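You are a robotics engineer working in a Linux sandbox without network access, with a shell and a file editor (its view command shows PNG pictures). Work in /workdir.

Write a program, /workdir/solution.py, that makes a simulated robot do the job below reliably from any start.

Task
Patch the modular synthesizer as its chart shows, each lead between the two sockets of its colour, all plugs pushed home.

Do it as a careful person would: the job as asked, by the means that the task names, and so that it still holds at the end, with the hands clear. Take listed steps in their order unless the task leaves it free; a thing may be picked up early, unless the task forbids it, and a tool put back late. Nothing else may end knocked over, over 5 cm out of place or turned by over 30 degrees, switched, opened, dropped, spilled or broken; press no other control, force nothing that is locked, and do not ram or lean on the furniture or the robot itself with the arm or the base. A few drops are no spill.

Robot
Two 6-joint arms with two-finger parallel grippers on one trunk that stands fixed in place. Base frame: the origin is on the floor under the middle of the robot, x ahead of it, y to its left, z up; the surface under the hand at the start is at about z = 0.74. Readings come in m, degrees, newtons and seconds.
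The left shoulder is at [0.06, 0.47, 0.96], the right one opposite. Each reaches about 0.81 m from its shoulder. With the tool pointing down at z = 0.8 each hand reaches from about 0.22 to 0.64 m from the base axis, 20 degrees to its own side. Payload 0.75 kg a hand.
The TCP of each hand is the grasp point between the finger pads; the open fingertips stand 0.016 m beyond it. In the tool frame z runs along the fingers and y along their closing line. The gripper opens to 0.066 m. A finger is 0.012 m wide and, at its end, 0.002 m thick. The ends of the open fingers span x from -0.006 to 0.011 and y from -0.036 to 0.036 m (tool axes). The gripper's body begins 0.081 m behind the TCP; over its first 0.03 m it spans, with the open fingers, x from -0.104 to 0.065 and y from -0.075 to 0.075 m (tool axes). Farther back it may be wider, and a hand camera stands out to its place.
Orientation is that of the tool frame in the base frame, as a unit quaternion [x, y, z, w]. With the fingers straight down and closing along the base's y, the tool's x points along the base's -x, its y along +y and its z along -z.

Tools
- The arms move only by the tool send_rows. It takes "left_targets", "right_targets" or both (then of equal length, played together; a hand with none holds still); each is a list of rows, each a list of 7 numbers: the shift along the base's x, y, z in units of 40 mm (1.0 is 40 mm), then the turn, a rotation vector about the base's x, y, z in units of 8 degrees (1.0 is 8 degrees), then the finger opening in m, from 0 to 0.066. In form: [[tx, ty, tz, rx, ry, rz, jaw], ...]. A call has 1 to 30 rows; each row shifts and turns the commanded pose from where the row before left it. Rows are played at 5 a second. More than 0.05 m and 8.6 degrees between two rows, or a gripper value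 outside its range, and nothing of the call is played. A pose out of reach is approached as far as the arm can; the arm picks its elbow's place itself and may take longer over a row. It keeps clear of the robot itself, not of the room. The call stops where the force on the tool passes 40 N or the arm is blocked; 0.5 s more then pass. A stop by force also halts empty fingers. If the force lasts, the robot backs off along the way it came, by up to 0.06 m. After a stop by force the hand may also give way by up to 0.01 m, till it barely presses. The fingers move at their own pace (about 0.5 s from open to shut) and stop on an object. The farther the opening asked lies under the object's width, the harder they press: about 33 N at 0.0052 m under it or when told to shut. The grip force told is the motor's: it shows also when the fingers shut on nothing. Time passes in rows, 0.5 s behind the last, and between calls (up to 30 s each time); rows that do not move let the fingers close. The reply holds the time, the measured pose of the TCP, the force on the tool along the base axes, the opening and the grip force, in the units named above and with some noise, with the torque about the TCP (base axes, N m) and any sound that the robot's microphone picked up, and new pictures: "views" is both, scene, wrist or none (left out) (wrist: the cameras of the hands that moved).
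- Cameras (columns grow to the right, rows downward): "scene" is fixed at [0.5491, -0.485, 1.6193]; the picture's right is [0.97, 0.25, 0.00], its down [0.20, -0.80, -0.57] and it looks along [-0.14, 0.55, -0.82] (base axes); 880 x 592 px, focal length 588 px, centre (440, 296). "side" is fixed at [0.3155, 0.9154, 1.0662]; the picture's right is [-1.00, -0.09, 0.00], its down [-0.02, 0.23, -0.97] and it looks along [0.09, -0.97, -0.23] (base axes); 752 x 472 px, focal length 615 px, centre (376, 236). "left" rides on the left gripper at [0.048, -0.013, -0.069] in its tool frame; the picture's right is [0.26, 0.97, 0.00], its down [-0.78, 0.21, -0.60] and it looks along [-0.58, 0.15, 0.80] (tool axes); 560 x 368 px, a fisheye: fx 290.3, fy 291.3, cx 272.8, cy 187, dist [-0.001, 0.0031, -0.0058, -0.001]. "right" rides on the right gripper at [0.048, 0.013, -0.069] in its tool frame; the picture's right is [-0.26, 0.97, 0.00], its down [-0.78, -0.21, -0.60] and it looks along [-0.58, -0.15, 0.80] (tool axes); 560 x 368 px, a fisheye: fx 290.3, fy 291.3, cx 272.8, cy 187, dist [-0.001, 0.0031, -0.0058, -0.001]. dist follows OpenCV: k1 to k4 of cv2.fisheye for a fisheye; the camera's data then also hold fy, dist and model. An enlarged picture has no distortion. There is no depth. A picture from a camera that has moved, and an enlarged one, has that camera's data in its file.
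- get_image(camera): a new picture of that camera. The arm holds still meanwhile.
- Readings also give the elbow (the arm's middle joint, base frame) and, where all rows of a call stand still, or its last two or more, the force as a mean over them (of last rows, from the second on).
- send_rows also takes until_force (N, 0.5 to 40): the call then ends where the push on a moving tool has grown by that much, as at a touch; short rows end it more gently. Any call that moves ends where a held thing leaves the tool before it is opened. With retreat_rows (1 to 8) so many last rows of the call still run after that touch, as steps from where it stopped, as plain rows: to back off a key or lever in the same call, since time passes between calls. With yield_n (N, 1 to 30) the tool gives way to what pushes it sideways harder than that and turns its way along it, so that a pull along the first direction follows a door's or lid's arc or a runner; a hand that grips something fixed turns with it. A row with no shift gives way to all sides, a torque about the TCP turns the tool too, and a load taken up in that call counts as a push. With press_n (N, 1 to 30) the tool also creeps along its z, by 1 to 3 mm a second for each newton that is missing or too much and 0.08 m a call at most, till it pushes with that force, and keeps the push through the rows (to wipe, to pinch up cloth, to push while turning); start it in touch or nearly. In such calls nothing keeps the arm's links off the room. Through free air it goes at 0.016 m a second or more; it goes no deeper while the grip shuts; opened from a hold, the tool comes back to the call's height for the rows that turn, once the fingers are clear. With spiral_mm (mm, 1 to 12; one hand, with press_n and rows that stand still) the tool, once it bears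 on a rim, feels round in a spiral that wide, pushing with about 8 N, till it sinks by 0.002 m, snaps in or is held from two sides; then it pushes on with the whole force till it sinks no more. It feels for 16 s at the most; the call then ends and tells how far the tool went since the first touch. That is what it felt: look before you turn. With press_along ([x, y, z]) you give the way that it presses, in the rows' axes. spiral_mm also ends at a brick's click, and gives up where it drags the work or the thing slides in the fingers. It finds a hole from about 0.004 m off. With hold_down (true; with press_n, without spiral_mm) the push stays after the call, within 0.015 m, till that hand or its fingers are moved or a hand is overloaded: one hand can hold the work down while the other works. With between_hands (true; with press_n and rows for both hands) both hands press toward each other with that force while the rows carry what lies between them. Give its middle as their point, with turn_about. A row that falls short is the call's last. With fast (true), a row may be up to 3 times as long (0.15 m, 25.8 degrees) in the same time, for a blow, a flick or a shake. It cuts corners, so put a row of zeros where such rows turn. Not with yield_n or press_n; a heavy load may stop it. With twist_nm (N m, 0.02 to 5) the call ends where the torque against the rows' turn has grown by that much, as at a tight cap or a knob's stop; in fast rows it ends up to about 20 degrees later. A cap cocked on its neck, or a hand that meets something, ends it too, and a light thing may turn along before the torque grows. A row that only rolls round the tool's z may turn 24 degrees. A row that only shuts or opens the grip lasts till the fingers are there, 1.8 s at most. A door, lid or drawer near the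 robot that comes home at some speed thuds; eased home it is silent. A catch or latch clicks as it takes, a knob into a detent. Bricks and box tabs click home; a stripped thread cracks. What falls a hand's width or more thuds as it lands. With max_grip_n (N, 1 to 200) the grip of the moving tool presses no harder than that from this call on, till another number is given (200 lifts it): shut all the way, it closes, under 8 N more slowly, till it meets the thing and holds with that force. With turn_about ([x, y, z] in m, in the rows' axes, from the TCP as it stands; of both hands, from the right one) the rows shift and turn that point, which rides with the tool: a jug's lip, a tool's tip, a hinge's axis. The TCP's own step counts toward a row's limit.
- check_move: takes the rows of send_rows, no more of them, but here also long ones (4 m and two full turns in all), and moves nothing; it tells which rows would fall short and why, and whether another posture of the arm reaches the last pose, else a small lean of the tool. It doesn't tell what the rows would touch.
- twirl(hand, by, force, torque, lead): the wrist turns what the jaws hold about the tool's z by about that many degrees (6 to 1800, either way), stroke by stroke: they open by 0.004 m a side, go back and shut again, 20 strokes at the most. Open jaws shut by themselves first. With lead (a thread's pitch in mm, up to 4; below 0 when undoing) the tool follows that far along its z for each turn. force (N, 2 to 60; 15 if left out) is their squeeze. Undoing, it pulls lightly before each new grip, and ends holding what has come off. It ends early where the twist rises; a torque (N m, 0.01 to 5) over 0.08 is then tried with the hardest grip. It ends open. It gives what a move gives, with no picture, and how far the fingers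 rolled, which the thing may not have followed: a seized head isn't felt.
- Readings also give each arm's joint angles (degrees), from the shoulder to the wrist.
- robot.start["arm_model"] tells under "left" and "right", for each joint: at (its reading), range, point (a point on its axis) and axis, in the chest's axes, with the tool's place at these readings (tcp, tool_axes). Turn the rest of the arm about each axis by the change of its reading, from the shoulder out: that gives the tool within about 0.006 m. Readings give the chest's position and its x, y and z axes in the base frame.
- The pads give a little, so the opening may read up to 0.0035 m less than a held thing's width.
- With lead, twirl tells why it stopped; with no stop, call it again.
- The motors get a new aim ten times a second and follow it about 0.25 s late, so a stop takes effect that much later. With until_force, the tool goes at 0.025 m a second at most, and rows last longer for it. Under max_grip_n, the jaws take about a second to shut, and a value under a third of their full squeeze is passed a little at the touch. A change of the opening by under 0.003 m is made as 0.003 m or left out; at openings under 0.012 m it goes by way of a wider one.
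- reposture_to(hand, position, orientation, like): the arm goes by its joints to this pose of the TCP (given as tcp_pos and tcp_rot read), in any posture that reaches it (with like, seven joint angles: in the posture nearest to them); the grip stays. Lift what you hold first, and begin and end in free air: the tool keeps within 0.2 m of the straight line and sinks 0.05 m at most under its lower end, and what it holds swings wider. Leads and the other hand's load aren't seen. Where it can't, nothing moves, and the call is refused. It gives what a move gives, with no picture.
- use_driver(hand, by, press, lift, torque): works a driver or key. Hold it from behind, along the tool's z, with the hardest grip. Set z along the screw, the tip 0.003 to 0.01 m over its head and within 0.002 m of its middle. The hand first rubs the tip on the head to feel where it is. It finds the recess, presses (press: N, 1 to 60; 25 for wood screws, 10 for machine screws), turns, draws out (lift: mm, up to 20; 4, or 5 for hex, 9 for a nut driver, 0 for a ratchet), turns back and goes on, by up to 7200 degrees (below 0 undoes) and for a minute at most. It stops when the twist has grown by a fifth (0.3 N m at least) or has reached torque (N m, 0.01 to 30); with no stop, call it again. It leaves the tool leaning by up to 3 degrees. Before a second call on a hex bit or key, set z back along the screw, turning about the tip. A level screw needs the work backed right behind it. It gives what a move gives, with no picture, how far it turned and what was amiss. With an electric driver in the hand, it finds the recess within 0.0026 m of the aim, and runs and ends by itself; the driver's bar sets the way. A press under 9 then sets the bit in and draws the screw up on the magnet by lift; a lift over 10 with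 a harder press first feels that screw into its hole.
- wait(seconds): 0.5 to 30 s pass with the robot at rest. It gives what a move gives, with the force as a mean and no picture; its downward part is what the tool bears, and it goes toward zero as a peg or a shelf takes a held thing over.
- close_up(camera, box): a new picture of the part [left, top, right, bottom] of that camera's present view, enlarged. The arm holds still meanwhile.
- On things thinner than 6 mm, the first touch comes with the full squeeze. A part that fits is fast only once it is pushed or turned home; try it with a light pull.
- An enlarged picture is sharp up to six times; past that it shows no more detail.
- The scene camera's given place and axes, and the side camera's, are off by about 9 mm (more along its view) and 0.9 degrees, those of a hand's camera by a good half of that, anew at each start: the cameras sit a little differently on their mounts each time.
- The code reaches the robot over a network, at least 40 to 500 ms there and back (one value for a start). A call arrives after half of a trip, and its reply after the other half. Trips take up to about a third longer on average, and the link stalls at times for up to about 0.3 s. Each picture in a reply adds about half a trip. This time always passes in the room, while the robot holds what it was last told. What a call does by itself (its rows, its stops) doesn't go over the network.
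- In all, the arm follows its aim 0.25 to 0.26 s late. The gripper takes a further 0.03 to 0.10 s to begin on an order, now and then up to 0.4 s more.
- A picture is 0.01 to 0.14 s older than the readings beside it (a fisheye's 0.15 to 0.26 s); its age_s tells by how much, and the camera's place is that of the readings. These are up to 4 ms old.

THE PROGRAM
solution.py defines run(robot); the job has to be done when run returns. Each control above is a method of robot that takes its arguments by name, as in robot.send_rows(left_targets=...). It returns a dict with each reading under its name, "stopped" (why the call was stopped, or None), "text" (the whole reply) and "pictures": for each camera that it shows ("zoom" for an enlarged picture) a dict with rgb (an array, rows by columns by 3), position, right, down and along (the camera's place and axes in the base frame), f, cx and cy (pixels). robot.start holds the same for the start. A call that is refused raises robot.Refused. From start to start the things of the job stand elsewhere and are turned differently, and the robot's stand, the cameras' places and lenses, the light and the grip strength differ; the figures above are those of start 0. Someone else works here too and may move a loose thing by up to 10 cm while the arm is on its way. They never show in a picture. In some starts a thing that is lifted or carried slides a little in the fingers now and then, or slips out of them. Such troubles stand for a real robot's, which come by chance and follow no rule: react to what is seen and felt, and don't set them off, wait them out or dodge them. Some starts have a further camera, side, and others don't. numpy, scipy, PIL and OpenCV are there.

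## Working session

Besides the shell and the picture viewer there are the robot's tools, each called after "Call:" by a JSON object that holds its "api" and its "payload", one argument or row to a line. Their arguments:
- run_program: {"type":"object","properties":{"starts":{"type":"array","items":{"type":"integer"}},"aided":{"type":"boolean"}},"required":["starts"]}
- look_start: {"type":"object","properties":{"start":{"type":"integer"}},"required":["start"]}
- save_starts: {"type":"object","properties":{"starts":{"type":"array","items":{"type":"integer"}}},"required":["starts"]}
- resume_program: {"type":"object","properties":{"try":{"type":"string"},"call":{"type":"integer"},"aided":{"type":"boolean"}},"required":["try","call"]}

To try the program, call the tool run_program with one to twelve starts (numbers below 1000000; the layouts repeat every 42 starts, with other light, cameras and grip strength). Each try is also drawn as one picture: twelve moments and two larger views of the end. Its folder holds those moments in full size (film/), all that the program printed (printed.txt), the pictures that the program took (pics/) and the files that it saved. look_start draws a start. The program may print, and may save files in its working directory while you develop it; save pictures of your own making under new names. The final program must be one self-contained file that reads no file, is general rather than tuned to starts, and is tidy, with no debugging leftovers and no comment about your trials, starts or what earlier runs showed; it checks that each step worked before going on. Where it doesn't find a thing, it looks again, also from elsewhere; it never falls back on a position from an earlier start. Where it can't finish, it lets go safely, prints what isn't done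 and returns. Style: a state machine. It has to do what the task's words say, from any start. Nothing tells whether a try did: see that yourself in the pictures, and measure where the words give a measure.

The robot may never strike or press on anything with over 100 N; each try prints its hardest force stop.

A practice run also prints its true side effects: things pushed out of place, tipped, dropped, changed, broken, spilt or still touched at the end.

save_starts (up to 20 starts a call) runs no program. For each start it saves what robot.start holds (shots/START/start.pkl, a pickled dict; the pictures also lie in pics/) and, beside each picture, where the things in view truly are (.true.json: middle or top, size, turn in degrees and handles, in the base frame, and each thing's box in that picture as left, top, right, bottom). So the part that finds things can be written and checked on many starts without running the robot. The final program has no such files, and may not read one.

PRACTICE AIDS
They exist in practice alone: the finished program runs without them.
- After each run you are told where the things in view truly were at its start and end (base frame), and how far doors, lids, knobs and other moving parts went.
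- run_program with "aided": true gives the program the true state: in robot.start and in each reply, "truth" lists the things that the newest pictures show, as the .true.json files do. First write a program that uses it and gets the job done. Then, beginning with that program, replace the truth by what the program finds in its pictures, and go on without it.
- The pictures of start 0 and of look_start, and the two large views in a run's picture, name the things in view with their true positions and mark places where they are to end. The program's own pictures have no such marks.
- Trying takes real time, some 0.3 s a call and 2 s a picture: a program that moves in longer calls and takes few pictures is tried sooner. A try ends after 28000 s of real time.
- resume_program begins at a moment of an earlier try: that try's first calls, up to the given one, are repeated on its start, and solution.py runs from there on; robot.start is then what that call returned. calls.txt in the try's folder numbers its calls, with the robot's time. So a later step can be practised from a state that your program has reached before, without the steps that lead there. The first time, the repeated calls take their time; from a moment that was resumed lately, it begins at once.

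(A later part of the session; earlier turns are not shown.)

View /workdir/v/m.png

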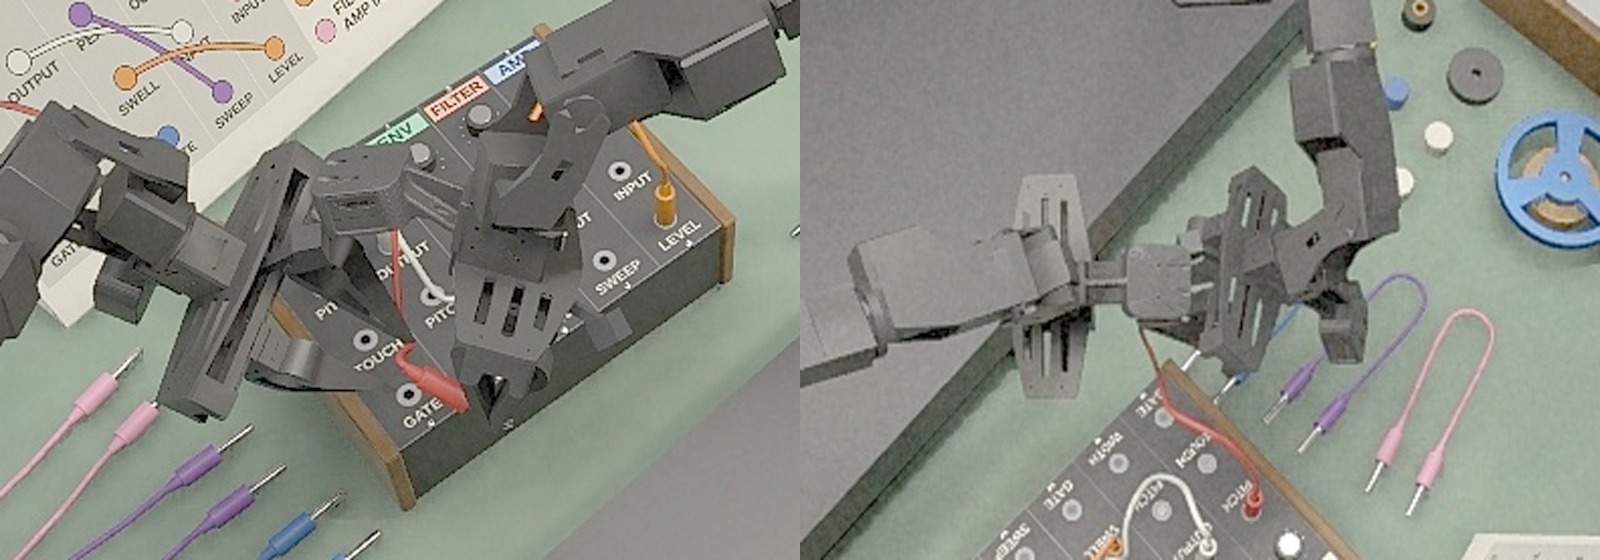

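```bash
cd /workdir && ls && wc -l src/*.py && cat src/k_job.py
```

```text
__pycache__
build.py
calls.py
dbg.py
dev.py
devlog.py
e1.py
e2.py
e3.py
e4.py
e5.py
e6.py
e7.py
e8.py
e9.py
ed.py
evalset.py
exp.py
f0.txt
f1.txt
fake.out
fake.py
layouts.pkl
lib.py
mont.py
ov.py
pics
pics.py
pk2.py
resume.txt
runs
sb.py
shots
solution.py
src
src_c10
src_c11
src_c12
src_c13
src_c14
src_c15
src_c3
src_c4
src_c5
src_c7a
src_c9a
src_old
start0
stub.py
t1.py
t10.py
t11.py
t12.py
t13.py
t14.py
t15.py
t16.py
t17.py
t2.py
t20.py
t21.py
t22.py
t23.py
t3.py
t30.py
t31.py
t32.py
t4.py
t40.py
t41.py
t42.py
t43.py
t44.py
t45.py
t46.py
t47.py
t48.py
t49.py
t5.py
t50.py
t51.py
t52.pkl
t52.py
t53.py
t54.py
t55.py
t56.py
t57.py
t58.py
t59.py
t6.py
t60.py
t61.py
t62.py
t63.py
t64.py
t65.py
t66.py
t67.py
t68.py
t69.py
t7.py
t70.py
t71.py
t72.py
t73.py
t8.py
t80.py
t81.py
t82.py
t83.py
t84.py
t85.py
t86.py
t87.py
t88.py
t89.py
t9.py
t90.py
v
vis.py
   178 src/a_base.py
    48 src/b_arm.py
   206 src/c_motion.py
   102 src/e_sight.py
   224 src/f_plug.py
   135 src/g_panel.py
    46 src/g_sheet.py
   219 src/h_room.py
   313 src/i_plans.py
   240 src/j_work.py
   458 src/k_job.py
  2169 total
LEAD_PATIENCE, JOB_PATIENCE = 16, 45  # setbacks after which a lead, or the whole job, is given up
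AIM_SHIFTS = vec(-5, -12, 2, -5, -18, 9, -12, 2) / 10000  # tries at a hole, along the view, where sight is least sure


class Job(Worker):
    """The state machine: each state is a method that does one step and returns the next state.

    One hand, the helper, holds a lead up by the pin of one plug. The other, the inserter, catches the hanging
    plug by its barrel and pushes it home, then takes the second plug from the helper and pushes that home.
    """

    def __init__(self, robot):
        super().__init__(robot)
        self.refusal = robot.Refused
        self.surveyed = False
        self.leads = []
        self.unchecked = False  # whether the plugs need a look, for a hand may have pulled at a cord
        self.heard, self.proud, self.pressed = set(), set(), []  # sockets whose plugs snapped, are not home, were pushed again
        self.setbacks = 0

    def run(self, state=None):
        state = state or self.calibrate
        while state:
            try:
                state = self.step(state)
            except (Setback, self.refusal) as setback:
                print(f"{state.__name__}: {setback}")
                self.unchecked |= isinstance(setback, Blocked)
                state = self.recover

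    def step(self, state):
        return state()

    def open_sockets(self, lead=None):
        return [socket for socket in (lead or self.lead).sockets if socket not in self.room.seated]

    def to_press(self):
        return [socket for socket in sorted(self.proud) if self.pressed.count(socket) < 2]

    def unseat(self, socket):
        """Take note that a plug has come out of its socket, and lies somewhere near it."""
        lead = next(lead for lead in self.leads if socket in lead.pair)
        lead.last_seen = self.room.panel.world(SOCKETS[socket])
        del self.room.seated[socket]
        self.heard.discard(socket)

    def calibrate(self):
        """Find where each hand's camera truly sits, from its view of its own fingertips."""
        self.park(*self.hands)
        for hand in self.hands:
            views = []
            for opening in (OPEN, 0.03):
                self.rig.grip(hand, opening)
                self.rig.wait(0.5)
                views.append((self.rig.picture(hand, (110, 40, 450, 340)), hand.pose, hand.width))
            hand.lens_shift, merit = camera_offset(views)
            hand.gains = white_balance(views[0][0].rgb)
            note("lens", hand.lens_shift * 1e3, f"{merit:.2f}", hand.gains)
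            self.rig.grip(hand, OPEN)
        return self.survey

    def survey(self):
        """Look at the panel from several sides: that gives its place and the errors of the joints' readings."""
        target, views = vec(0.43, -0.04, PANEL_Z), []
        panel, count = find_rings(self.rig.overview(target, 0.3))
        note("overview", count, panel.p * 1e3)
        target[:2] = panel.p[:2] if count >= 12 else target[:2]
        for hand in self.hands[::-1]:
            wanted = len(views) + 4
            for turned, tilt, roll in ((0, 15, 0), (-45, 20, 20), (45, 20, -20), (0, 40, 0), (-25, 30, -15), (25, 30, 15), (0, 25, 0)):
                pose = plan_view(hand, target, 0.26, turned, tilt, roll)
                if pose and len(views) < wanted:
                    self.travel({hand: pose})
                    panel, count = find_rings(self.rig.picture(hand, (40, 0, 520, 280)))
                    note("view", hand.name, turned, tilt, count)
                    if count >= 9 and not views:
                        target = panel.p
                    if count >= 14:
                        views.append((hand, hand.q - hand.offsets, hand.pose.inverse() @ panel))
                        self.room.panel = solve_offsets(views, self.hands)
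                        target = self.room.panel.p
            self.park(hand)
            if len(views) < wanted - 2:
                raise Setback(f"the {hand.name} camera does not find the sockets")
        note("survey", self.room.panel.p * 1e3, heading_of(self.room.panel.R[:, 0]), *[np.degrees(h.offsets) for h in self.hands])
        self.surveyed = True
        return self.decide

    def read_chart(self):
        """Read which sockets each colour joins; a reading counts if it finds every colour on just two."""
        target = self.room.panel.p + (0.28, 0.04, 0.04)
        for (distance, part, tilt), hand in itertools.product(((0.38, 0.5, 40), (0.34, 0.2, 45), (0.42, 0.8, 50)), self.hands):
            pose = plan_view(hand, target, distance, -part * bearing(hand, target), tilt)
            if not pose:
                continue
            self.travel({hand: pose})
            camera = self.rig.picture(hand, (60, 0, 500, 300))
            self.park(hand)
            chart, merit = find_chart(camera, hand.gains, self.room.panel)
            marked = read_dots(camera, chart)
            note("chart", f"{merit:.2f}", chart.p * 1e3, marked)
            if merit > 0.3:
                self.room.chart, target = chart, chart.p
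                if "unclear" not in marked and all(len(pair) == 2 for pair in marked.values()):
                    self.leads = [Lead(colour, pair) for colour, pair in marked.items()]
                    return self.decide
        raise Setback("the chart cannot be read")

    def choose_lead(self):
        """Choose the next lead so that the patched cords will be least in the way of those that follow.

        One that was put down or dropped goes first, for it lies on top; one that cannot be picked up goes later.
        """
        leads = {lead.pair: lead for lead in self.leads if self.open_sockets(lead) and lead.setbacks < LEAD_PATIENCE}
        if not leads:
            return self.finish
        ways = plan_order(self.room, self.hands, list(leads))
        delays = {pair: 2 * lead.misses - 8 * lead.lifted + 20 * len(self.open_sockets(lead)) for pair, lead in leads.items()}
        ways.sort(key=lambda way: way[0] + delays[way[1]])
        lead = self.lead = leads[ways[0][1]]
        lead.ways = {hand: (cost, sockets) for cost, pair, hand, sockets in ways[::-1] if pair == lead.pair}
        seated = [socket for socket in lead.pair if socket in self.room.seated]
        self.planner.anchor = over_socket(self.room.panel, seated[0], 0, 0) if seated else None
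        return self.pick

    def decide(self):
        """Choose the next step from what is known and what the hands hold."""
        lead, anchor, holding = self.lead, self.planner.anchor, any(hand.hold for hand in self.hands)
        if self.setbacks >= JOB_PATIENCE:
            return self.lay_down if holding else self.finish
        if lead and lead.standing:
            return self.push_home if lead.inserter.hold or self.rig.snapped else self.regrip
        if self.rig.popped:
            return self.lift_out
        if not holding and self.room.seated and not anchor and (self.unchecked or self.to_press()):
            return self.check_plugs if self.unchecked else self.press_again
        if not holding:
            return self.survey if not self.surveyed else self.choose_lead if self.leads else self.read_chart
        if lead.setbacks >= LEAD_PATIENCE or not self.surveyed or (lead.streak >= 4 and not anchor):
            return self.lay_down
        helper = self.other(lead.inserter)
        if lead.inserter.hold and (helper.hold or anchor) and self.grip_serves():
            return self.insert
        return self.hand_back if not helper.hold else self.hand_over if anchor else self.catch

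    def best_seating(self, held=None):
        """The least cost of filling the next socket with this grip or any, and the lean and the posture that go with it."""
        anchor = self.planner.anchor
        seating = Seating(self.room, self.lead.inserter, self.open_sockets()[0], held)
        costs = seating.cost(self.room.arches(), anchor and anchor.p)
        best = np.unravel_index(costs.argmin(), costs.shape)
        return costs[best], lean_of(held) if held else LEANS[best[0]], seating.postures[0][best]

    def grip_serves(self):
        hand = self.lead.inserter
        fingertips = hand.held.local(vec(FINGER_X, 0, FINGER_TIP))
        return (hand.hold == "barrel" and 12 < lean_of(hand.held) < 50 and -0.024 < fingertips[2] < -0.0045
                and self.best_seating(hand.held)[0] < self.best_seating()[0] + 10 + 3 * self.lead.streak)

    def loose_plugs(self, sight, lead):
        """A lead's plugs with their merits: on the table, or on the panel if it may have come to lie there."""
        floors = (TABLE_Z, PANEL_Z) if lead.lifted or lead.misses > 3 else (TABLE_Z,)
        found = [entry for floor in floors for entry in sight.lying(floor + BARREL_RADIUS)]
        return [(plug, merit) for plug, merit in found if not self.room.hides(plug.p, sight.eye)
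                and self.room.gap(beads(plug.p, plug.ahead(-PLUG_BACK).p, 3, 0.0)) < 0.025]

    def find_lead(self):
        """Look for the lead's loose plugs: where they were last seen, then all round the box and on it."""
        lead, spots = self.lead, [(x, side * 0.25) for x in (-0.11, 0.02, 0.15) for side in (1, -1)]
        spots += [(-0.16, 0), (0, 0), (0.18, 0)] + [(x, side * 0.4) for x in (-0.08, 0.08) for side in (1, -1)]
        places = [self.room.panel.world(vec(x, y, TABLE_Z - PANEL_Z)) for x, y in spots]
        places = [(place, True) for place in ([] if lead.last_seen is None else [lead.last_seen]) + places]
        while places:
            place, roughly = places.pop(0)
            hand = min(self.hands, key=lambda hand: norm(place - hand.arm.shoulder))
            pose = plan_view(hand, place, 0.29, *CHANCE.uniform(-12, 12, 1) * min(lead.setbacks, 3))
            if not pose:
                continue
            hand.jaw = OPEN
            self.park(self.other(hand))
            self.travel({hand: pose})
            camera = self.rig.picture(hand, (40, 0, 520, 300))
            for other in self.leads:
                if other.last_seen is None and other is not lead:
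                    other.last_seen = next((plug.p for plug, _ in self.loose_plugs(Sight(camera, hand, other.colour), other)), None)
            sight = Sight(camera, hand, lead.colour)
            found = [(plug, merit) for plug, merit in self.loose_plugs(sight, lead) if near_any(plug.p, lead.decoys, 0.03) < 1.5][:2]
            note("lying", *[np.r_[plug.p * 1e3, heading_of(plug.z), merit * 100] for plug, merit in found])
            if found and roughly and norm(found[0][0].p - place) > 0.1:
                places.insert(0, (found[0][0].p, False))
            elif found:
                return sight, found
        lead.decoys = []
        raise Setback(f"the {lead.colour} lead is nowhere to be seen")

    def pick(self):
        """Lift the lead by one plug: the helper takes a pin, or else the inserter a barrel."""
        self.lead.misses += 1
        lead, plans, (sight, found) = self.lead, [], self.find_lead()
        for (plug, merit), hand, part in itertools.product(found, self.hands, ("pin", "barrel")):
            goal, faults, dislike = plan_pick(self.room, sight, hand, plug, part)
            inserter = hand if part == "barrel" else self.other(hand)
            dislike += 2 * faults + 5 * over(0.8 - merit) + 3 * (part == "barrel") + 4 * near_any(plug.p, lead.decoys, 0.03)
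            if faults < 15:
                plans.append((dislike + lead.ways[inserter][0], inserter, hand, part, plug, goal, faults))
        if not plans:
            lead.decoys += [plug.p for plug, _ in found]
            raise Setback(f"the {lead.colour} lead lies out of reach")
        _, lead.inserter, hand, part, plug, goal, faults = min(plans, key=lambda plan: plan[0])
        lead.sockets, lead.last_seen = lead.ways[lead.inserter][1], plug.p
        lead.decoys.append(plug.p)
        note("pick", hand.name, part, faults, "inserter", lead.inserter.name, lead.sockets)
        self.park(self.other(hand))
        hand.jaw = PICK_OPENING[part]
        self.travel({hand: goal.ahead(-0.055)})
        self.take(hand, plug, part, lambda seen: off_the_ground(following(goal, plug, seen), seen, part), (0.055, 0.02))
        lead.lifted, lead.misses, lead.streak, lead.decoys, lead.tried = True, 0, 0, [], []
        self.rig.go(hand, within_reach(hand, hand.pose.shifted(0.05 * UP)))
        if not self.planner.anchor:
            self.lift_lead(hand, 0.27)
        self.inspect(hand)
        return self.decide

    def hand_back(self):
        """The inserter holds the plug at an angle that does not serve: the helper takes it by the pin."""
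        self.pass_plug(self.lead.inserter, self.other(self.lead.inserter))
        return self.decide

    def hand_over(self):
        """The inserter takes the second plug from the helper, at the lean that its socket asks for."""
        self.pass_plug(self.other(self.lead.inserter), self.lead.inserter, *self.best_seating()[1:])
        return self.decide

    def hang_lead(self):
        """Bring the hands to where the inserter faces the hanging plug; if it holds that plug, it lets it hang."""
        lead, catcher, holder = self.lead, self.lead.inserter, self.other(self.lead.inserter)
        (_, lean, onward), (least_lean, cant) = self.best_seating(), CATCHES[len(lead.tried) % len(CATCHES)]
        lean = max(lean, least_lean)
        hold, plug, faults = plan_catch(self.planner, holder, catcher, lean, cant, onward, lead.tried)
        note("catch", faults, hold.p * 1e3, plug.p * 1e3, heading_of(-plug.R[:, 0]), lean)
        goal = catching(plug, lean, abs(cant) * SIDE[catcher.name])
        lead.tried.append(goal.ahead(-Arm.HAND).p)
        catcher.jaw = catcher.jaw if catcher.hold else OPEN
        self.travel({catcher: before(goal, plug, 0.1), holder: hold}, 0.6)
        if catcher.hold:
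            self.rig.go(catcher, before(goal, plug, 0.025))
            catcher.hold = None
            self.rig.grip(catcher, OPEN)
            self.rig.go(catcher, before(goal, plug, 0.1))
        return plug, lean, cant

    def catch(self):
        """The inserter takes the hanging plug by its barrel, at the lean that its socket asks for."""
        hand, (expected, lean, cant) = self.lead.inserter, self.hang_lead()
        plug = self.find_hanging(hand, expected)
        side = np.sign(plug.z @ expected.R[:, 1] + 0.025 * SIDE[hand.name])  # the cord bulges to the other side
        note("side", side * np.sign(cant) * SIDE[hand.name], cant)
        aim = functools.partial(closing_on, expected, lean, side * cant)
        self.rig.go(hand, before(aim(plug), expected, 0.1), before(aim(plug), expected, 0.04))
        self.take(hand, self.watch(hand, plug), "barrel", aim)
        self.rig.go(hand, before(hand.pose, expected, 0.1))
        self.inspect(hand)
        if not self.grip_serves():
            raise Setback("the plug sits askew in the fingers")
        self.lead.tried = []
        return self.decide

    def lift_out(self):
        """A plug was heard to come out: that of the lead in hand, most likely, which is then begun afresh."""
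        self.rig.popped, self.unchecked = False, True
        holder = next((hand for hand in self.hands if hand.hold), None)
        if holder and self.planner.anchor:
            self.unseat(next(socket for socket in self.lead.pair if socket in self.room.seated))
            self.planner.anchor, self.lead.shunned, self.lead.streak = None, [], 0
            self.park(self.other(holder))
            self.lift_lead(holder, over(PANEL_Z + 0.32 - holder.pose.p[2]))
        return self.decide

    def lay_down(self):
        """Put the lead down, to begin afresh with it or to leave it."""
        if all(hand.hold for hand in self.hands):
            with contextlib.suppress(Setback):
                self.hang_lead()
        hand, *others = sorted((hand for hand in self.hands if hand.hold), key=lambda hand: hand is self.lead.inserter)
        with contextlib.suppress(Setback):
            for other in others:
                self.let_go(other)
            self.park(self.other(hand))
            if not self.planner.anchor:
                spot = vec(0.4, self.room.panel.p[1] + 0.26 * SIDE[hand.name], TABLE_Z + 0.06)
                high = Pose(spot + 0.28 * UP, tool(bearing(hand, spot), 10))
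                beyond = (spot - hanging_spot(high @ hand.held)) * (1, 1, 0) + (0.1, 0, 0)
                self.travel({hand: within_reach(hand, high.shifted(beyond))}, 0.6)
                self.rig.go(hand, Pose(spot, high.R), speed=0.6)
            drops = -np.arange(0, 0.3, 0.005)[:, None] * UP
            plug, q = hand.plug.shifted(drops), hand.arm.posture(hand.pose.shifted(drops))
            gaps = np.minimum(self.room.gap(body(hand, q)), self.room.gap(beads(plug.ahead(PIN_LENGTH).p, plug.ahead(-PLUG_BACK).p, 3, 0.007)))
            self.rig.go(hand, hand.pose.shifted(drops[np.argmax((gaps < 0.008) | (hand.arm.strain(q, 8) > 0))]))
        self.lead.last_seen = hand.plug.p
        self.let_go(hand)
        return self.decide

    def insert(self):
        """Carry the plug to its socket, and down beside it past the other cords; the helper comes along with the other plug."""
        lead, socket, panel = self.lead, self.open_sockets()[0], self.room.panel
        hand, helper, aside = lead.inserter, self.other(lead.inserter), plan_descent(self.room, socket, len(lead.shunned))
        lead.heading, waiting, faults = plan_insertion(self.planner, hand, helper, socket, aside, lead.shunned)
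        lead.shunned.append(lead.heading)
        note("insert", socket, faults, "heading", lead.heading, (waiting.p - panel.world(SOCKETS[socket])) * 1e3, "aside", aside * 1e3)
        if not helper.hold:
            self.park(helper)
        hover = over_socket(panel, socket, lead.heading, HOVER).shifted(aside)
        self.travel({hand: hover @ hand.held.inverse()} | ({helper: waiting} if helper.hold else {}), 0.8)
        self.inspect(hand)
        if not self.grip_serves():
            raise Setback("the plug has shifted in the fingers")
        self.rig.go(hand, hover.ahead(HOVER - PIN_LENGTH - 0.018) @ hand.held.inverse())
        self.rig.snapped = False
        return self.find_hole

    def find_hole(self):
        """Lower the pin onto the socket by sight; where it lands on the rim, lift it and aim again."""
        lead, socket, panel = self.lead, self.open_sockets()[0], self.room.panel
        hand, most_rings = lead.inserter, 0

        def aim(height):
            return over_socket(panel, socket, lead.heading, PIN_LENGTH + height).shifted(aside) @ hand.held.inverse()

        for attempt, aside in enumerate(np.outer(AIM_SHIFTS, compass(lead.heading))):
            for height in (0.018, 0.01) if attempt == 0 else (0.01,):
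                self.rig.go(hand, hand.pose.shifted(over(aim(0.004).p[2] - hand.pose.p[2]) * UP), aim(height))
                panel, tip, rings = self.sight_socket(hand, panel, socket)
                most_rings = max(most_rings, rings)
            if most_rings < 0.3:
                self.surveyed = bool(self.room.seated) or lead.streak == 0
                raise Setback("the socket cannot be seen")
            self.rig.go(hand, aim(0.003), aim(-0.005), speed=0.3)
            for _ in range(4):
                above = tip[2]
                panel, tip, _ = self.sight_socket(hand, panel, socket)
                stuck = tip[2] > above - 0.001
                if norm(tip[:2]) > np.interp(-tip[2], (0.001, 0.002, 0.006, 0.012), (0.0017, 0.0035, 0.0035, 0.006)) or (stuck and tip[2] > -0.0065):
                    break
                if stuck or tip[2] < -0.011:
                    if len(lead.shunned) < 4 and self.cord_at_pin(hand):
                        raise Setback("another cord lies under the plug")
                    lead.standing, lead.streak = panel, 0
                    return self.push_home
                self.rig.go(hand, hand.pose.shifted((-0.016 - tip[2] if tip[2] < -0.003 else -0.005) * UP))
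        raise Setback("the pin does not find the hole")

    def push_home(self):
        """Push the plug that stands in its socket till it is heard to snap home, and let go."""
        lead, hand, socket = self.lead, self.lead.inserter, self.open_sockets()[0]
        spot = lead.standing.world(SOCKETS[socket])
        upright = hand.pose.shifted((spot - hand.plug.ahead(-0.02).p) * (1, 1, 0))
        for force in (17, 20, 23, 26, 28, 30):
            if not self.rig.snapped and hand.plug.p[2] > spot[2] - 0.004:
                with contextlib.suppress(Blocked):
                    self.rig.push_down(hand, upright.shifted((hand.pose.p - upright.p) * UP), force)
                note("push", force, (hand.plug.p - spot) * 1e3, int(self.rig.snapped))
        self.rig.go(hand, hand.pose)
        if self.rig.snapped:
            self.heard.add(socket)
        if socket not in self.heard and lead.streak < 4:
            self.let_go(hand, 0.03)
            raise Setback("the plug has not snapped home")
        moved = (spot - self.room.panel.world(SOCKETS[socket])) * (1, 1, 0)
        self.room.panel = self.room.panel.shifted(moved * ramp(norm(moved), 0.005, 0.009))  # the box itself may have been pushed
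        self.room.seated[socket], lead.standing, lead.shunned, lead.streak = lead.colour, None, [], 0
        self.planner.anchor = over_socket(self.room.panel, socket, 0, 0) if self.open_sockets() else None
        self.unchecked |= socket not in self.heard or socket in self.proud or not any(map(self.open_sockets, self.leads))
        self.let_go(hand, 0.03)
        self.climb(hand, -0.1 * hand.pose.z)
        return self.decide

    def regrip(self):
        """Take the plug that stands in its socket by the barrel again; if a cord may hold it up, comb that out first."""
        lead, hand = self.lead, self.lead.inserter
        guess = over_socket(lead.standing, self.open_sockets()[0], lead.heading, 0.006)
        plug, merit = self.sight(hand, guess.p, 0.05, guess.p[2] - 0.007).settle(guess, vec(0.0015, 0.0015, 0.006, 2, 2))
        note("standing", (plug.p - guess.p) * 1e3 + 6 * UP, f"{merit:.2f}")
        if merit < FAINT or lead.streak > 8:
            lead.standing = None
            raise Setback("the plug is no longer in its socket")
        goal = Pose(plug.p, tool(lead.heading)) @ grip_on("barrel", lean_of(hand.held)).inverse()
        if 0 < lead.streak < 5 and abs(plug.p[2] - guess.p[2]) < 0.004:
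            self.comb(hand, vec(*plug.p[:2], guess.p[2] - 0.006), goal.R, -(-1) ** lead.streak * compass(lead.heading))
        self.take(hand, plug, "barrel", functools.partial(following, goal, plug))
        return self.push_home

    def check_plugs(self):
        """Look from both sides whether a plug is gone or stands higher than those around it; it snaps only the first time."""
        rises = {socket: [] for socket in self.room.seated}
        for hand in self.hands:
            hand.jaw, pose = OPEN, plan_view(hand, self.room.panel.p, 0.33, 0, 30)
            if pose:
                self.park(self.other(hand))
                self.travel({hand: pose})
                heights = {socket: height for socket in rises if (height := self.height_of(hand, socket)) is not None}
                for socket, height in heights.items():
                    around = sorted(heights, key=lambda other: norm(SOCKETS[other] - SOCKETS[socket]))[:7]
                    rises[socket].append(height - np.quantile([heights[other] for other in around], 0.5, method="lower"))
        note("rises", *[f"{s}" + "/".join(f"{1e3 * r:.1f}" for r in seen) for s, seen in rises.items()])
        for socket, seen in rises.items():
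            if math.inf in seen:
                self.unseat(socket)
        self.proud = {socket for socket in self.room.seated if min(rises[socket], default=0) > 0.002 or socket not in self.heard}
        self.unchecked = False
        return self.decide

    def press_again(self):
        """Go to a plug that is not home, from the side that the cords leave free."""
        socket = self.to_press()[0]
        lead = self.lead = next(lead for lead in self.leads if socket in lead.pair)
        far_end = self.room.panel.world(SOCKETS[lead.pair[lead.pair[0] == socket]])
        self.pressed.append(socket)
        hand, lean, lead.heading = plan_press(self.room, self.hands, socket, far_end)
        guess, hand.held = over_socket(self.room.panel, socket, lead.heading, 0.003), grip_on("barrel", lean)
        hand.jaw, goal = 0.026, guess @ hand.held.inverse()
        self.park(self.other(hand))
        self.travel({hand: within_reach(hand, goal.ahead(-0.13))})
        self.rig.go(hand, goal.ahead(-0.04))
        plug, merit = self.sight(hand, guess.p, 0.05, PANEL_Z - 0.002).find(guess, 0.01, 0.01, 5)
        note("press", socket, hand.name, lead.heading, (plug.p - guess.p) * 1e3, f"{merit:.2f}")
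        if merit < GLIMPSED:
            raise Setback("the plug cannot be seen in its socket")
        del self.room.seated[socket]
        lead.inserter, lead.standing, lead.streak, self.rig.snapped = hand, self.room.panel.shifted(plug.p - guess.p), 0, False
        return self.regrip

    def recover(self):
        """Draw back from whatever went wrong, and start again from what the hands hold."""
        self.setbacks += 1
        if self.setbacks > JOB_PATIENCE + 3:
            return self.finish
        if self.lead:
            self.lead.setbacks += 1
            self.lead.streak += 1
        for hand in self.hands:
            with contextlib.suppress(Setback, self.refusal):
                if not hand.hold and hand.jaw < OPEN:
                    self.let_go(hand, 0.03)
                if hand.pose.p[2] < PANEL_Z + HOVER and not (self.lead and self.lead.standing and hand is self.lead.inserter):
                    self.climb(hand, min(PANEL_Z + HOVER + 0.02 - hand.pose.p[2], 0.07) * UP)
        return self.decide

    def finish(self):
        """Take the hands away, and tell what is not done."""
        for hand in self.hands * 2:
            with contextlib.suppress(Setback, self.refusal):
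                if hand.hold:
                    self.let_go(hand)
                self.park(hand)
        undone = [] if self.leads else ["the chart is not read"]
        undone += [f"the {lead.colour} lead is not patched" for lead in self.leads if self.open_sockets(lead)]
        undone += [f"a {colour} plug is not home" for socket, colour in self.room.seated.items() if socket in self.proud]
        print("Not done: " + "; ".join(undone) if undone else "All leads are patched.")
```

```bash
cd /workdir && cat src/j_work.py
```

```text
class Lead:
    """A lead of the chart, and how the work on it stands."""

    def __init__(self, colour, pair):
        self.colour, self.pair = colour, tuple(sorted(pair))
        self.sockets = self.pair  # in the order in which they are to be filled
        self.ways = {}  # for each hand as the inserter: the cost and the order of the sockets
        self.inserter = None
        self.last_seen = None
        self.lifted, self.misses = False, 0  # whether it has been picked up, and the failed tries since
        self.decoys = []  # places where a plug seemed to lie but could not be taken
        self.heading, self.shunned = None, []  # the inserting tool's heading, and those tried at this socket
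        self.tried = []  # places at which the plug did not get from one hand to the other
        self.standing = None  # the panel's pose as the inserter sees it, while a plug stands in its socket
        self.setbacks, self.streak = 0, 0  # in all, and since it was last picked up or a plug went home


class Worker:
    """Moving, looking and gripping, as the states of the job use them."""

    def __init__(self, robot):
        self.rig = Rig(robot)
        self.hands = self.rig.hands
        self.room = Room()
        self.planner = Planner(self.hands, self.room)
        self.lead = None

    def other(self, hand):
        return self.hands[self.hands[0] is hand]

    def travel(self, goals, speed=1.0):
        """Bring one or both tools to their poses by a clear route; if one is held back, return the way they came."""
        routes, faults = self.planner.routes({hand: hand.arm.posture(pose) for hand, pose in goals.items()})
        note("travel", faults) if faults > 3 else None
        if faults > 20:
            raise Setback("there is no clear route")
        try:
            self.rig.follow(routes, speed)
            for hand, goal in goals.items():
                if hand.pose.gap(goal)[0] > 0.025:
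                    raise Blocked(f"the {hand.name} hand did not arrive")
        except Blocked:
            reached = min(length(route - hand.q).argmin() for hand, route in routes.items())
            self.rig.follow({hand: np.vstack([hand.q, route[max(reached - 1, 0)::-1]]) for hand, route in routes.items()}, 0.6)
            raise

    def park(self, *hands):
        goals = {hand: Pose((0.33, 0.33 * SIDE[hand.name], 1.02), tool(0, 5)) for hand in hands}
        if any(hand.pose.gap(goal)[0] > 0.03 for hand, goal in goals.items()):
            self.travel(goals)

    def sight(self, hand, point, radius, floor=0.0):
        other = self.other(hand)
        return Sight(self.rig.look(hand, point, radius), hand, self.lead.colour, other if other.hold else None, floor)

    def see(self, hand, guess, reach, depth, swing=20):
        """The likeliest plug near a guess and its merit, from a new picture."""
        sight = self.sight(hand, guess.ahead(-BARREL_LENGTH / 2).p, reach + 0.035, guess.p[2] - 0.08)
        return sight.find(guess, reach, depth, swing)

    def see_held(self, hand, holder):
        """The plug in the other hand, however it has turned there."""
        sight, found = self.sight(hand, holder.plug.ahead(-0.005).p, 0.07), []
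        for swing in (0, 35, -35, 70, -70, 100, -100):
            plug, merit = sight.find(holder.pose @ swivelled(holder.held, swing), 0.022, 0.025, 25)
            found.append((merit - 0.1 * (swing != 0), plug))
            if merit > SEEN:
                break
        merit, plug = max(found, key=lambda entry: entry[0])
        if merit < GLIMPSED:
            raise Setback(f"the plug in the {holder.name} hand cannot be seen")
        return plug

    def inspect(self, hand, sight=None):
        """Measure how the held plug sits in the fingers. With no picture given, it may have turned far."""
        sigma, swings = ((0.001, 0.0005, 0.002, 1, 4), [0]) if sight else ((0.002, 0.0007, 0.003, 2, 6), [0, 18, -18, 36, -36])
        sight, found = sight or self.sight(hand, hand.plug.ahead(-0.01).p, 0.045), []
        for swing in swings:
            plug, merit = sight.settle(hand.pose @ swivelled(hand.held, swing), vec(*sigma))
            found.append((merit - 0.09 * (swing != 0), hand.pose.inverse() @ plug))
            if merit > SEEN:
                break
        merit, held = max(found, key=lambda entry: entry[0])
        hand.held = hand.held.toward(plug_pose(held.p, held.z, (0, 1, 0)), ramp(merit, -0.1, 0.15))
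        note("held", hand.name, hand.held.p * 1e3, lean_of(hand.held), f"{merit:.2f}", hand.width * 1e3)

    def find_hanging(self, hand, expected):
        """See where a plug hangs; if that is far from where it should, the other hand brings it there."""
        holder = self.other(hand)
        for first in (True, False):
            self.rig.wait(4)
            plug, merit = self.see(hand, expected, 0.06, 0.05, 30)
            if merit < PLAIN:
                plug, merit = max((plug, merit), self.see(hand, expected, 0.13, 0.1, 40), key=lambda fit: fit[1])
            note("hanging off by", (plug.p - expected.p) * 1e3, plug.z, f"{merit:.2f}")
            if merit < SEEN:
                raise Setback("the hanging plug cannot be seen")
            if norm(plug.p - expected.p) < 0.055:
                return plug
            if first:
                self.travel({holder: within_reach(holder, holder.pose.shifted(np.clip(expected.p - plug.p, -0.09, 0.09) * 0.8))}, 0.4)
        raise Setback("the plug does not hang where it can be caught")

    def watch(self, hand, plug):
        """Wait till a hanging plug has stopped swinging, and tell where it hangs."""
        seen = []
        for _ in range(14):
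            found, merit = self.see(hand, plug, 0.025, 0.025)
            if merit < GLIMPSED:
                raise Setback("the hanging plug is out of sight")
            seen = seen[-2:] + [found]
            places = np.array([found.ahead(GRIP_SPOT["barrel"]).p for found in seen])
            plug = plug_pose(places.mean(0), sum(found.z for found in seen)).ahead(-GRIP_SPOT["barrel"])
            note("watch", (places[-1] - places.mean(0)) @ hand.eye.R * 1e3, f"{merit:.2f}")
            if len(seen) == 3 and length(places - places.mean(0)).max() < 0.002:
                break
            self.rig.wait(CHANCE.uniform(3, 5))
        return plug

    def take(self, hand, plug, part, aim, stops=()):
        """Close in on a plug, look by look, and grip that part of it; aim(plug) is the tool's pose for the grip."""
        seen, spot = plug, GRIP_SPOT[part]
        for back in (*stops, 0, 0, 0):
            self.rig.go(hand, aim(plug).ahead(-back))
            found, merit = self.see(hand, seen, 0.01 + back / 4, 0.012 + back / 5)
            if back > 0.03 and merit < (SEEN if self.lead.misses < 8 else GLIMPSED):
                raise Setback(f"the {self.lead.colour} plug is not where it was expected")
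            if merit > GLIMPSED:
                seen = found
                plug = seen if back else plug.shifted(seen.ahead(spot).p - plug.ahead(spot).p)
            miss = np.abs(aim(plug).local(hand.pose.p))
            note("take", back * 1e3, aim(plug).local(hand.pose.p) * 1e3, f"{merit:.2f}")
            there = back == 0 and np.all(miss < (0.002, 0.003, 0.0018))
            if there:
                break
        if not there or norm(hand.force) > 22:
            self.rig.go(hand, hand.pose)  # so that the fingers bear on nothing as they shut
        if np.any(miss > (0.005, 0.006, 0.004)):
            raise Setback(f"the {hand.name} hand does not get at the {part}")
        held = hand.pose.inverse() @ seen.ahead(spot)
        self.rig.grip(hand, 0, rows=2)
        low, high = (0.0038, 0.0075) if part == "pin" else (0.0105, 0.0145)
        note("width", hand.width * 1e3)
        if not low < hand.width < high:
            raise Setback(f"the {hand.name} hand missed the {part}")
        hand.hold, hand.held = part, plug_pose(held.p * (1, 0, 1), held.z * (1, 0, 1), (0, 1, 0)).ahead(-spot)

    def let_go(self, hand, back=0.055):
        hand.hold = None
        self.rig.grip(hand, 0.026)
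        self.rig.go(hand, within_reach(hand, hand.pose.ahead(-back)))

    def pass_plug(self, giver, taker, lean=None, onward=None):
        """Let the taker grip the free part of the plug that the giver holds, and the giver let go."""
        part = "barrel" if giver.hold == "pin" else "pin"
        self.inspect(giver)
        for _ in range(3):
            give, take, faults = plan_pass(self.planner, giver, taker, lean, onward, self.lead.tried)
            if faults > 20 and part == "barrel":
                give, take, faults = plan_pass(self.planner, giver, taker, 80, onward, self.lead.tried)
            self.lead.tried.append(take.ahead(-Arm.HAND).p)
            note("pass", faults, (give @ giver.held).p * 1e3, (give @ giver.held).z)
            if faults > 30:
                raise Setback("there is no room to pass the plug")
            taker.jaw = 0.028
            self.travel({giver: give, taker: take.ahead(-0.055)}, 0.8)
            plug = self.see_held(taker, giver)
            turned = (lean_of(giver.pose.inverse() @ plug) - lean_of(giver.held) + 180) % 360 - 180
            note("seen off by", (plug.p - giver.plug.p) * 1e3, turned)
            if abs(turned) < 15:
                self.take(taker, plug, part, functools.partial(following, take, give @ giver.held), (0.02,))
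                self.lead.tried = []
                self.let_go(giver)
                self.inspect(taker)
                return
            giver.held = swivelled(giver.held, turned)
        raise Setback("the plug keeps turning in the fingers")

    def sight_socket(self, hand, panel, socket):
        """Look at the held plug and the rings around it; returns the panel's pose and the tip's place from the socket."""
        sight = self.sight(hand, hand.plug.p, 0.06, panel.world(SOCKETS[socket])[2] - 0.001)
        self.inspect(hand, sight)
        sight.floor = 0.0
        free = [other for other in SOCKETS if other not in self.room.seated]
        span = 0.024 if panel is self.room.panel else 0.009
        traced, rings = trace_rings(sight, panel, free, [hand.plug], hand.plug.ahead(PIN_LENGTH).p, span)
        panel = traced if rings > 0.3 else panel
        tip = hand.plug.ahead(PIN_LENGTH).p - panel.world(SOCKETS[socket])
        note("tip", tip * 1e3, "rings", rings, "panel", (panel.world(SOCKETS[socket]) - self.room.panel.world(SOCKETS[socket])) * 1e3)
        return panel, tip, rings

    def cord_at_pin(self, hand):
        """Whether another lead's cord lies at the held plug's pin, where the barrel would trap it; rings look like a white one."""
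        sight = self.sight(hand, hand.plug.p, 0.03)
        patch = plane_points(plug_pose(hand.plug.ahead(0.006).p, sight.eye - hand.plug.p, hand.plug.z), 0.007, 0.005, 0.001)
        note("cord at pin", f"{sight.clutter(patch, 'white').mean():.2f}")
        return sight.clutter(patch, "white").mean() > 0.22

    def height_of(self, hand, socket):
        """How high a plug seems to stand over its socket: None if it is hidden, infinite if it is gone."""
        home = over_socket(self.room.panel, socket, 0, 0)
        sight = Sight(self.rig.look(hand, home.ahead(-0.015).p, 0.04), hand, self.room.seated[socket], floor=PANEL_Z - 0.003)
        plug, merit = sight.settle(home, vec(0.002, 0.002, 0.004, 1, 1))
        shift, view = plug.ahead(-BARREL_LENGTH).p - home.ahead(-BARREL_LENGTH).p, home.ahead(-BARREL_LENGTH).p - sight.eye
        note("height", socket, shift * 1e3, 1e3 * (shift[2] - view[2] * (shift[:2] @ view[:2]) / (view[:2] @ view[:2])), f"{merit:.2f}")
        if merit < GLIMPSED:
            return math.inf if shows_ring(sight.camera, self.room.panel, socket) else None
        return shift[2] - view[2] * (shift[:2] @ view[:2]) / (view[:2] @ view[:2])

    def lift_lead(self, hand, height):
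        """Raise a held plug so far that the rest of its lead hangs free."""
        self.rig.go(hand, within_reach(hand, hand.pose.shifted(vec(over(SAFE_X - hand.pose.p[0]), 0, height))), speed=0.7)

    def comb(self, hand, foot, axes, way):
        """Draw the open fingertips this way just over the panel, past the foot of a plug, to take a cord from under it."""
        first = Pose(foot + 0.001 * UP - 0.014 * way - axes @ vec(FINGER_X + FINGER_HALF, 0, FINGER_TIP), axes)
        self.rig.grip(hand, 0.021)
        self.rig.go(hand, first.ahead(-0.04), first, speed=0.5)
        note("comb", (hand.pose.p - first.p) * 1e3, hand.force)
        first = first.shifted((hand.pose.p[2] - first.p[2] + 0.002) * UP)
        self.rig.go(hand, first, first.shifted(0.034 * way), speed=0.3)
        note("comb", (hand.pose.p - first.p - 0.034 * way) * 1e3, hand.force)
        self.let_go(hand, 0.03)

    def climb(self, hand, way):
        """Lift a hand this way from among the cords, step by step; where one catches on it, go back, turn and try again."""
        start = hand.pose
        for twist in (0, 25, -25, 50, -50):
            low = Pose(start.p, rot_z(math.radians(twist)) @ start.R)
            steps = [within_reach(hand, low.shifted(part * way)) for part in np.linspace(0, 1, 2 + int(norm(way) / 0.03))]
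            if twist:
                self.rig.go(hand, start, steps[0])
            for step in steps[1:]:
                self.rig.go(hand, step)
                note("climb", twist, (step.p - hand.pose.p) * 1e3) if hand.pose.gap(step)[0] > 0.005 else None
                if hand.pose.gap(step)[0] > 0.01:
                    break
            else:
                return
        raise Blocked(f"the {hand.name} hand is caught in a cord")
```

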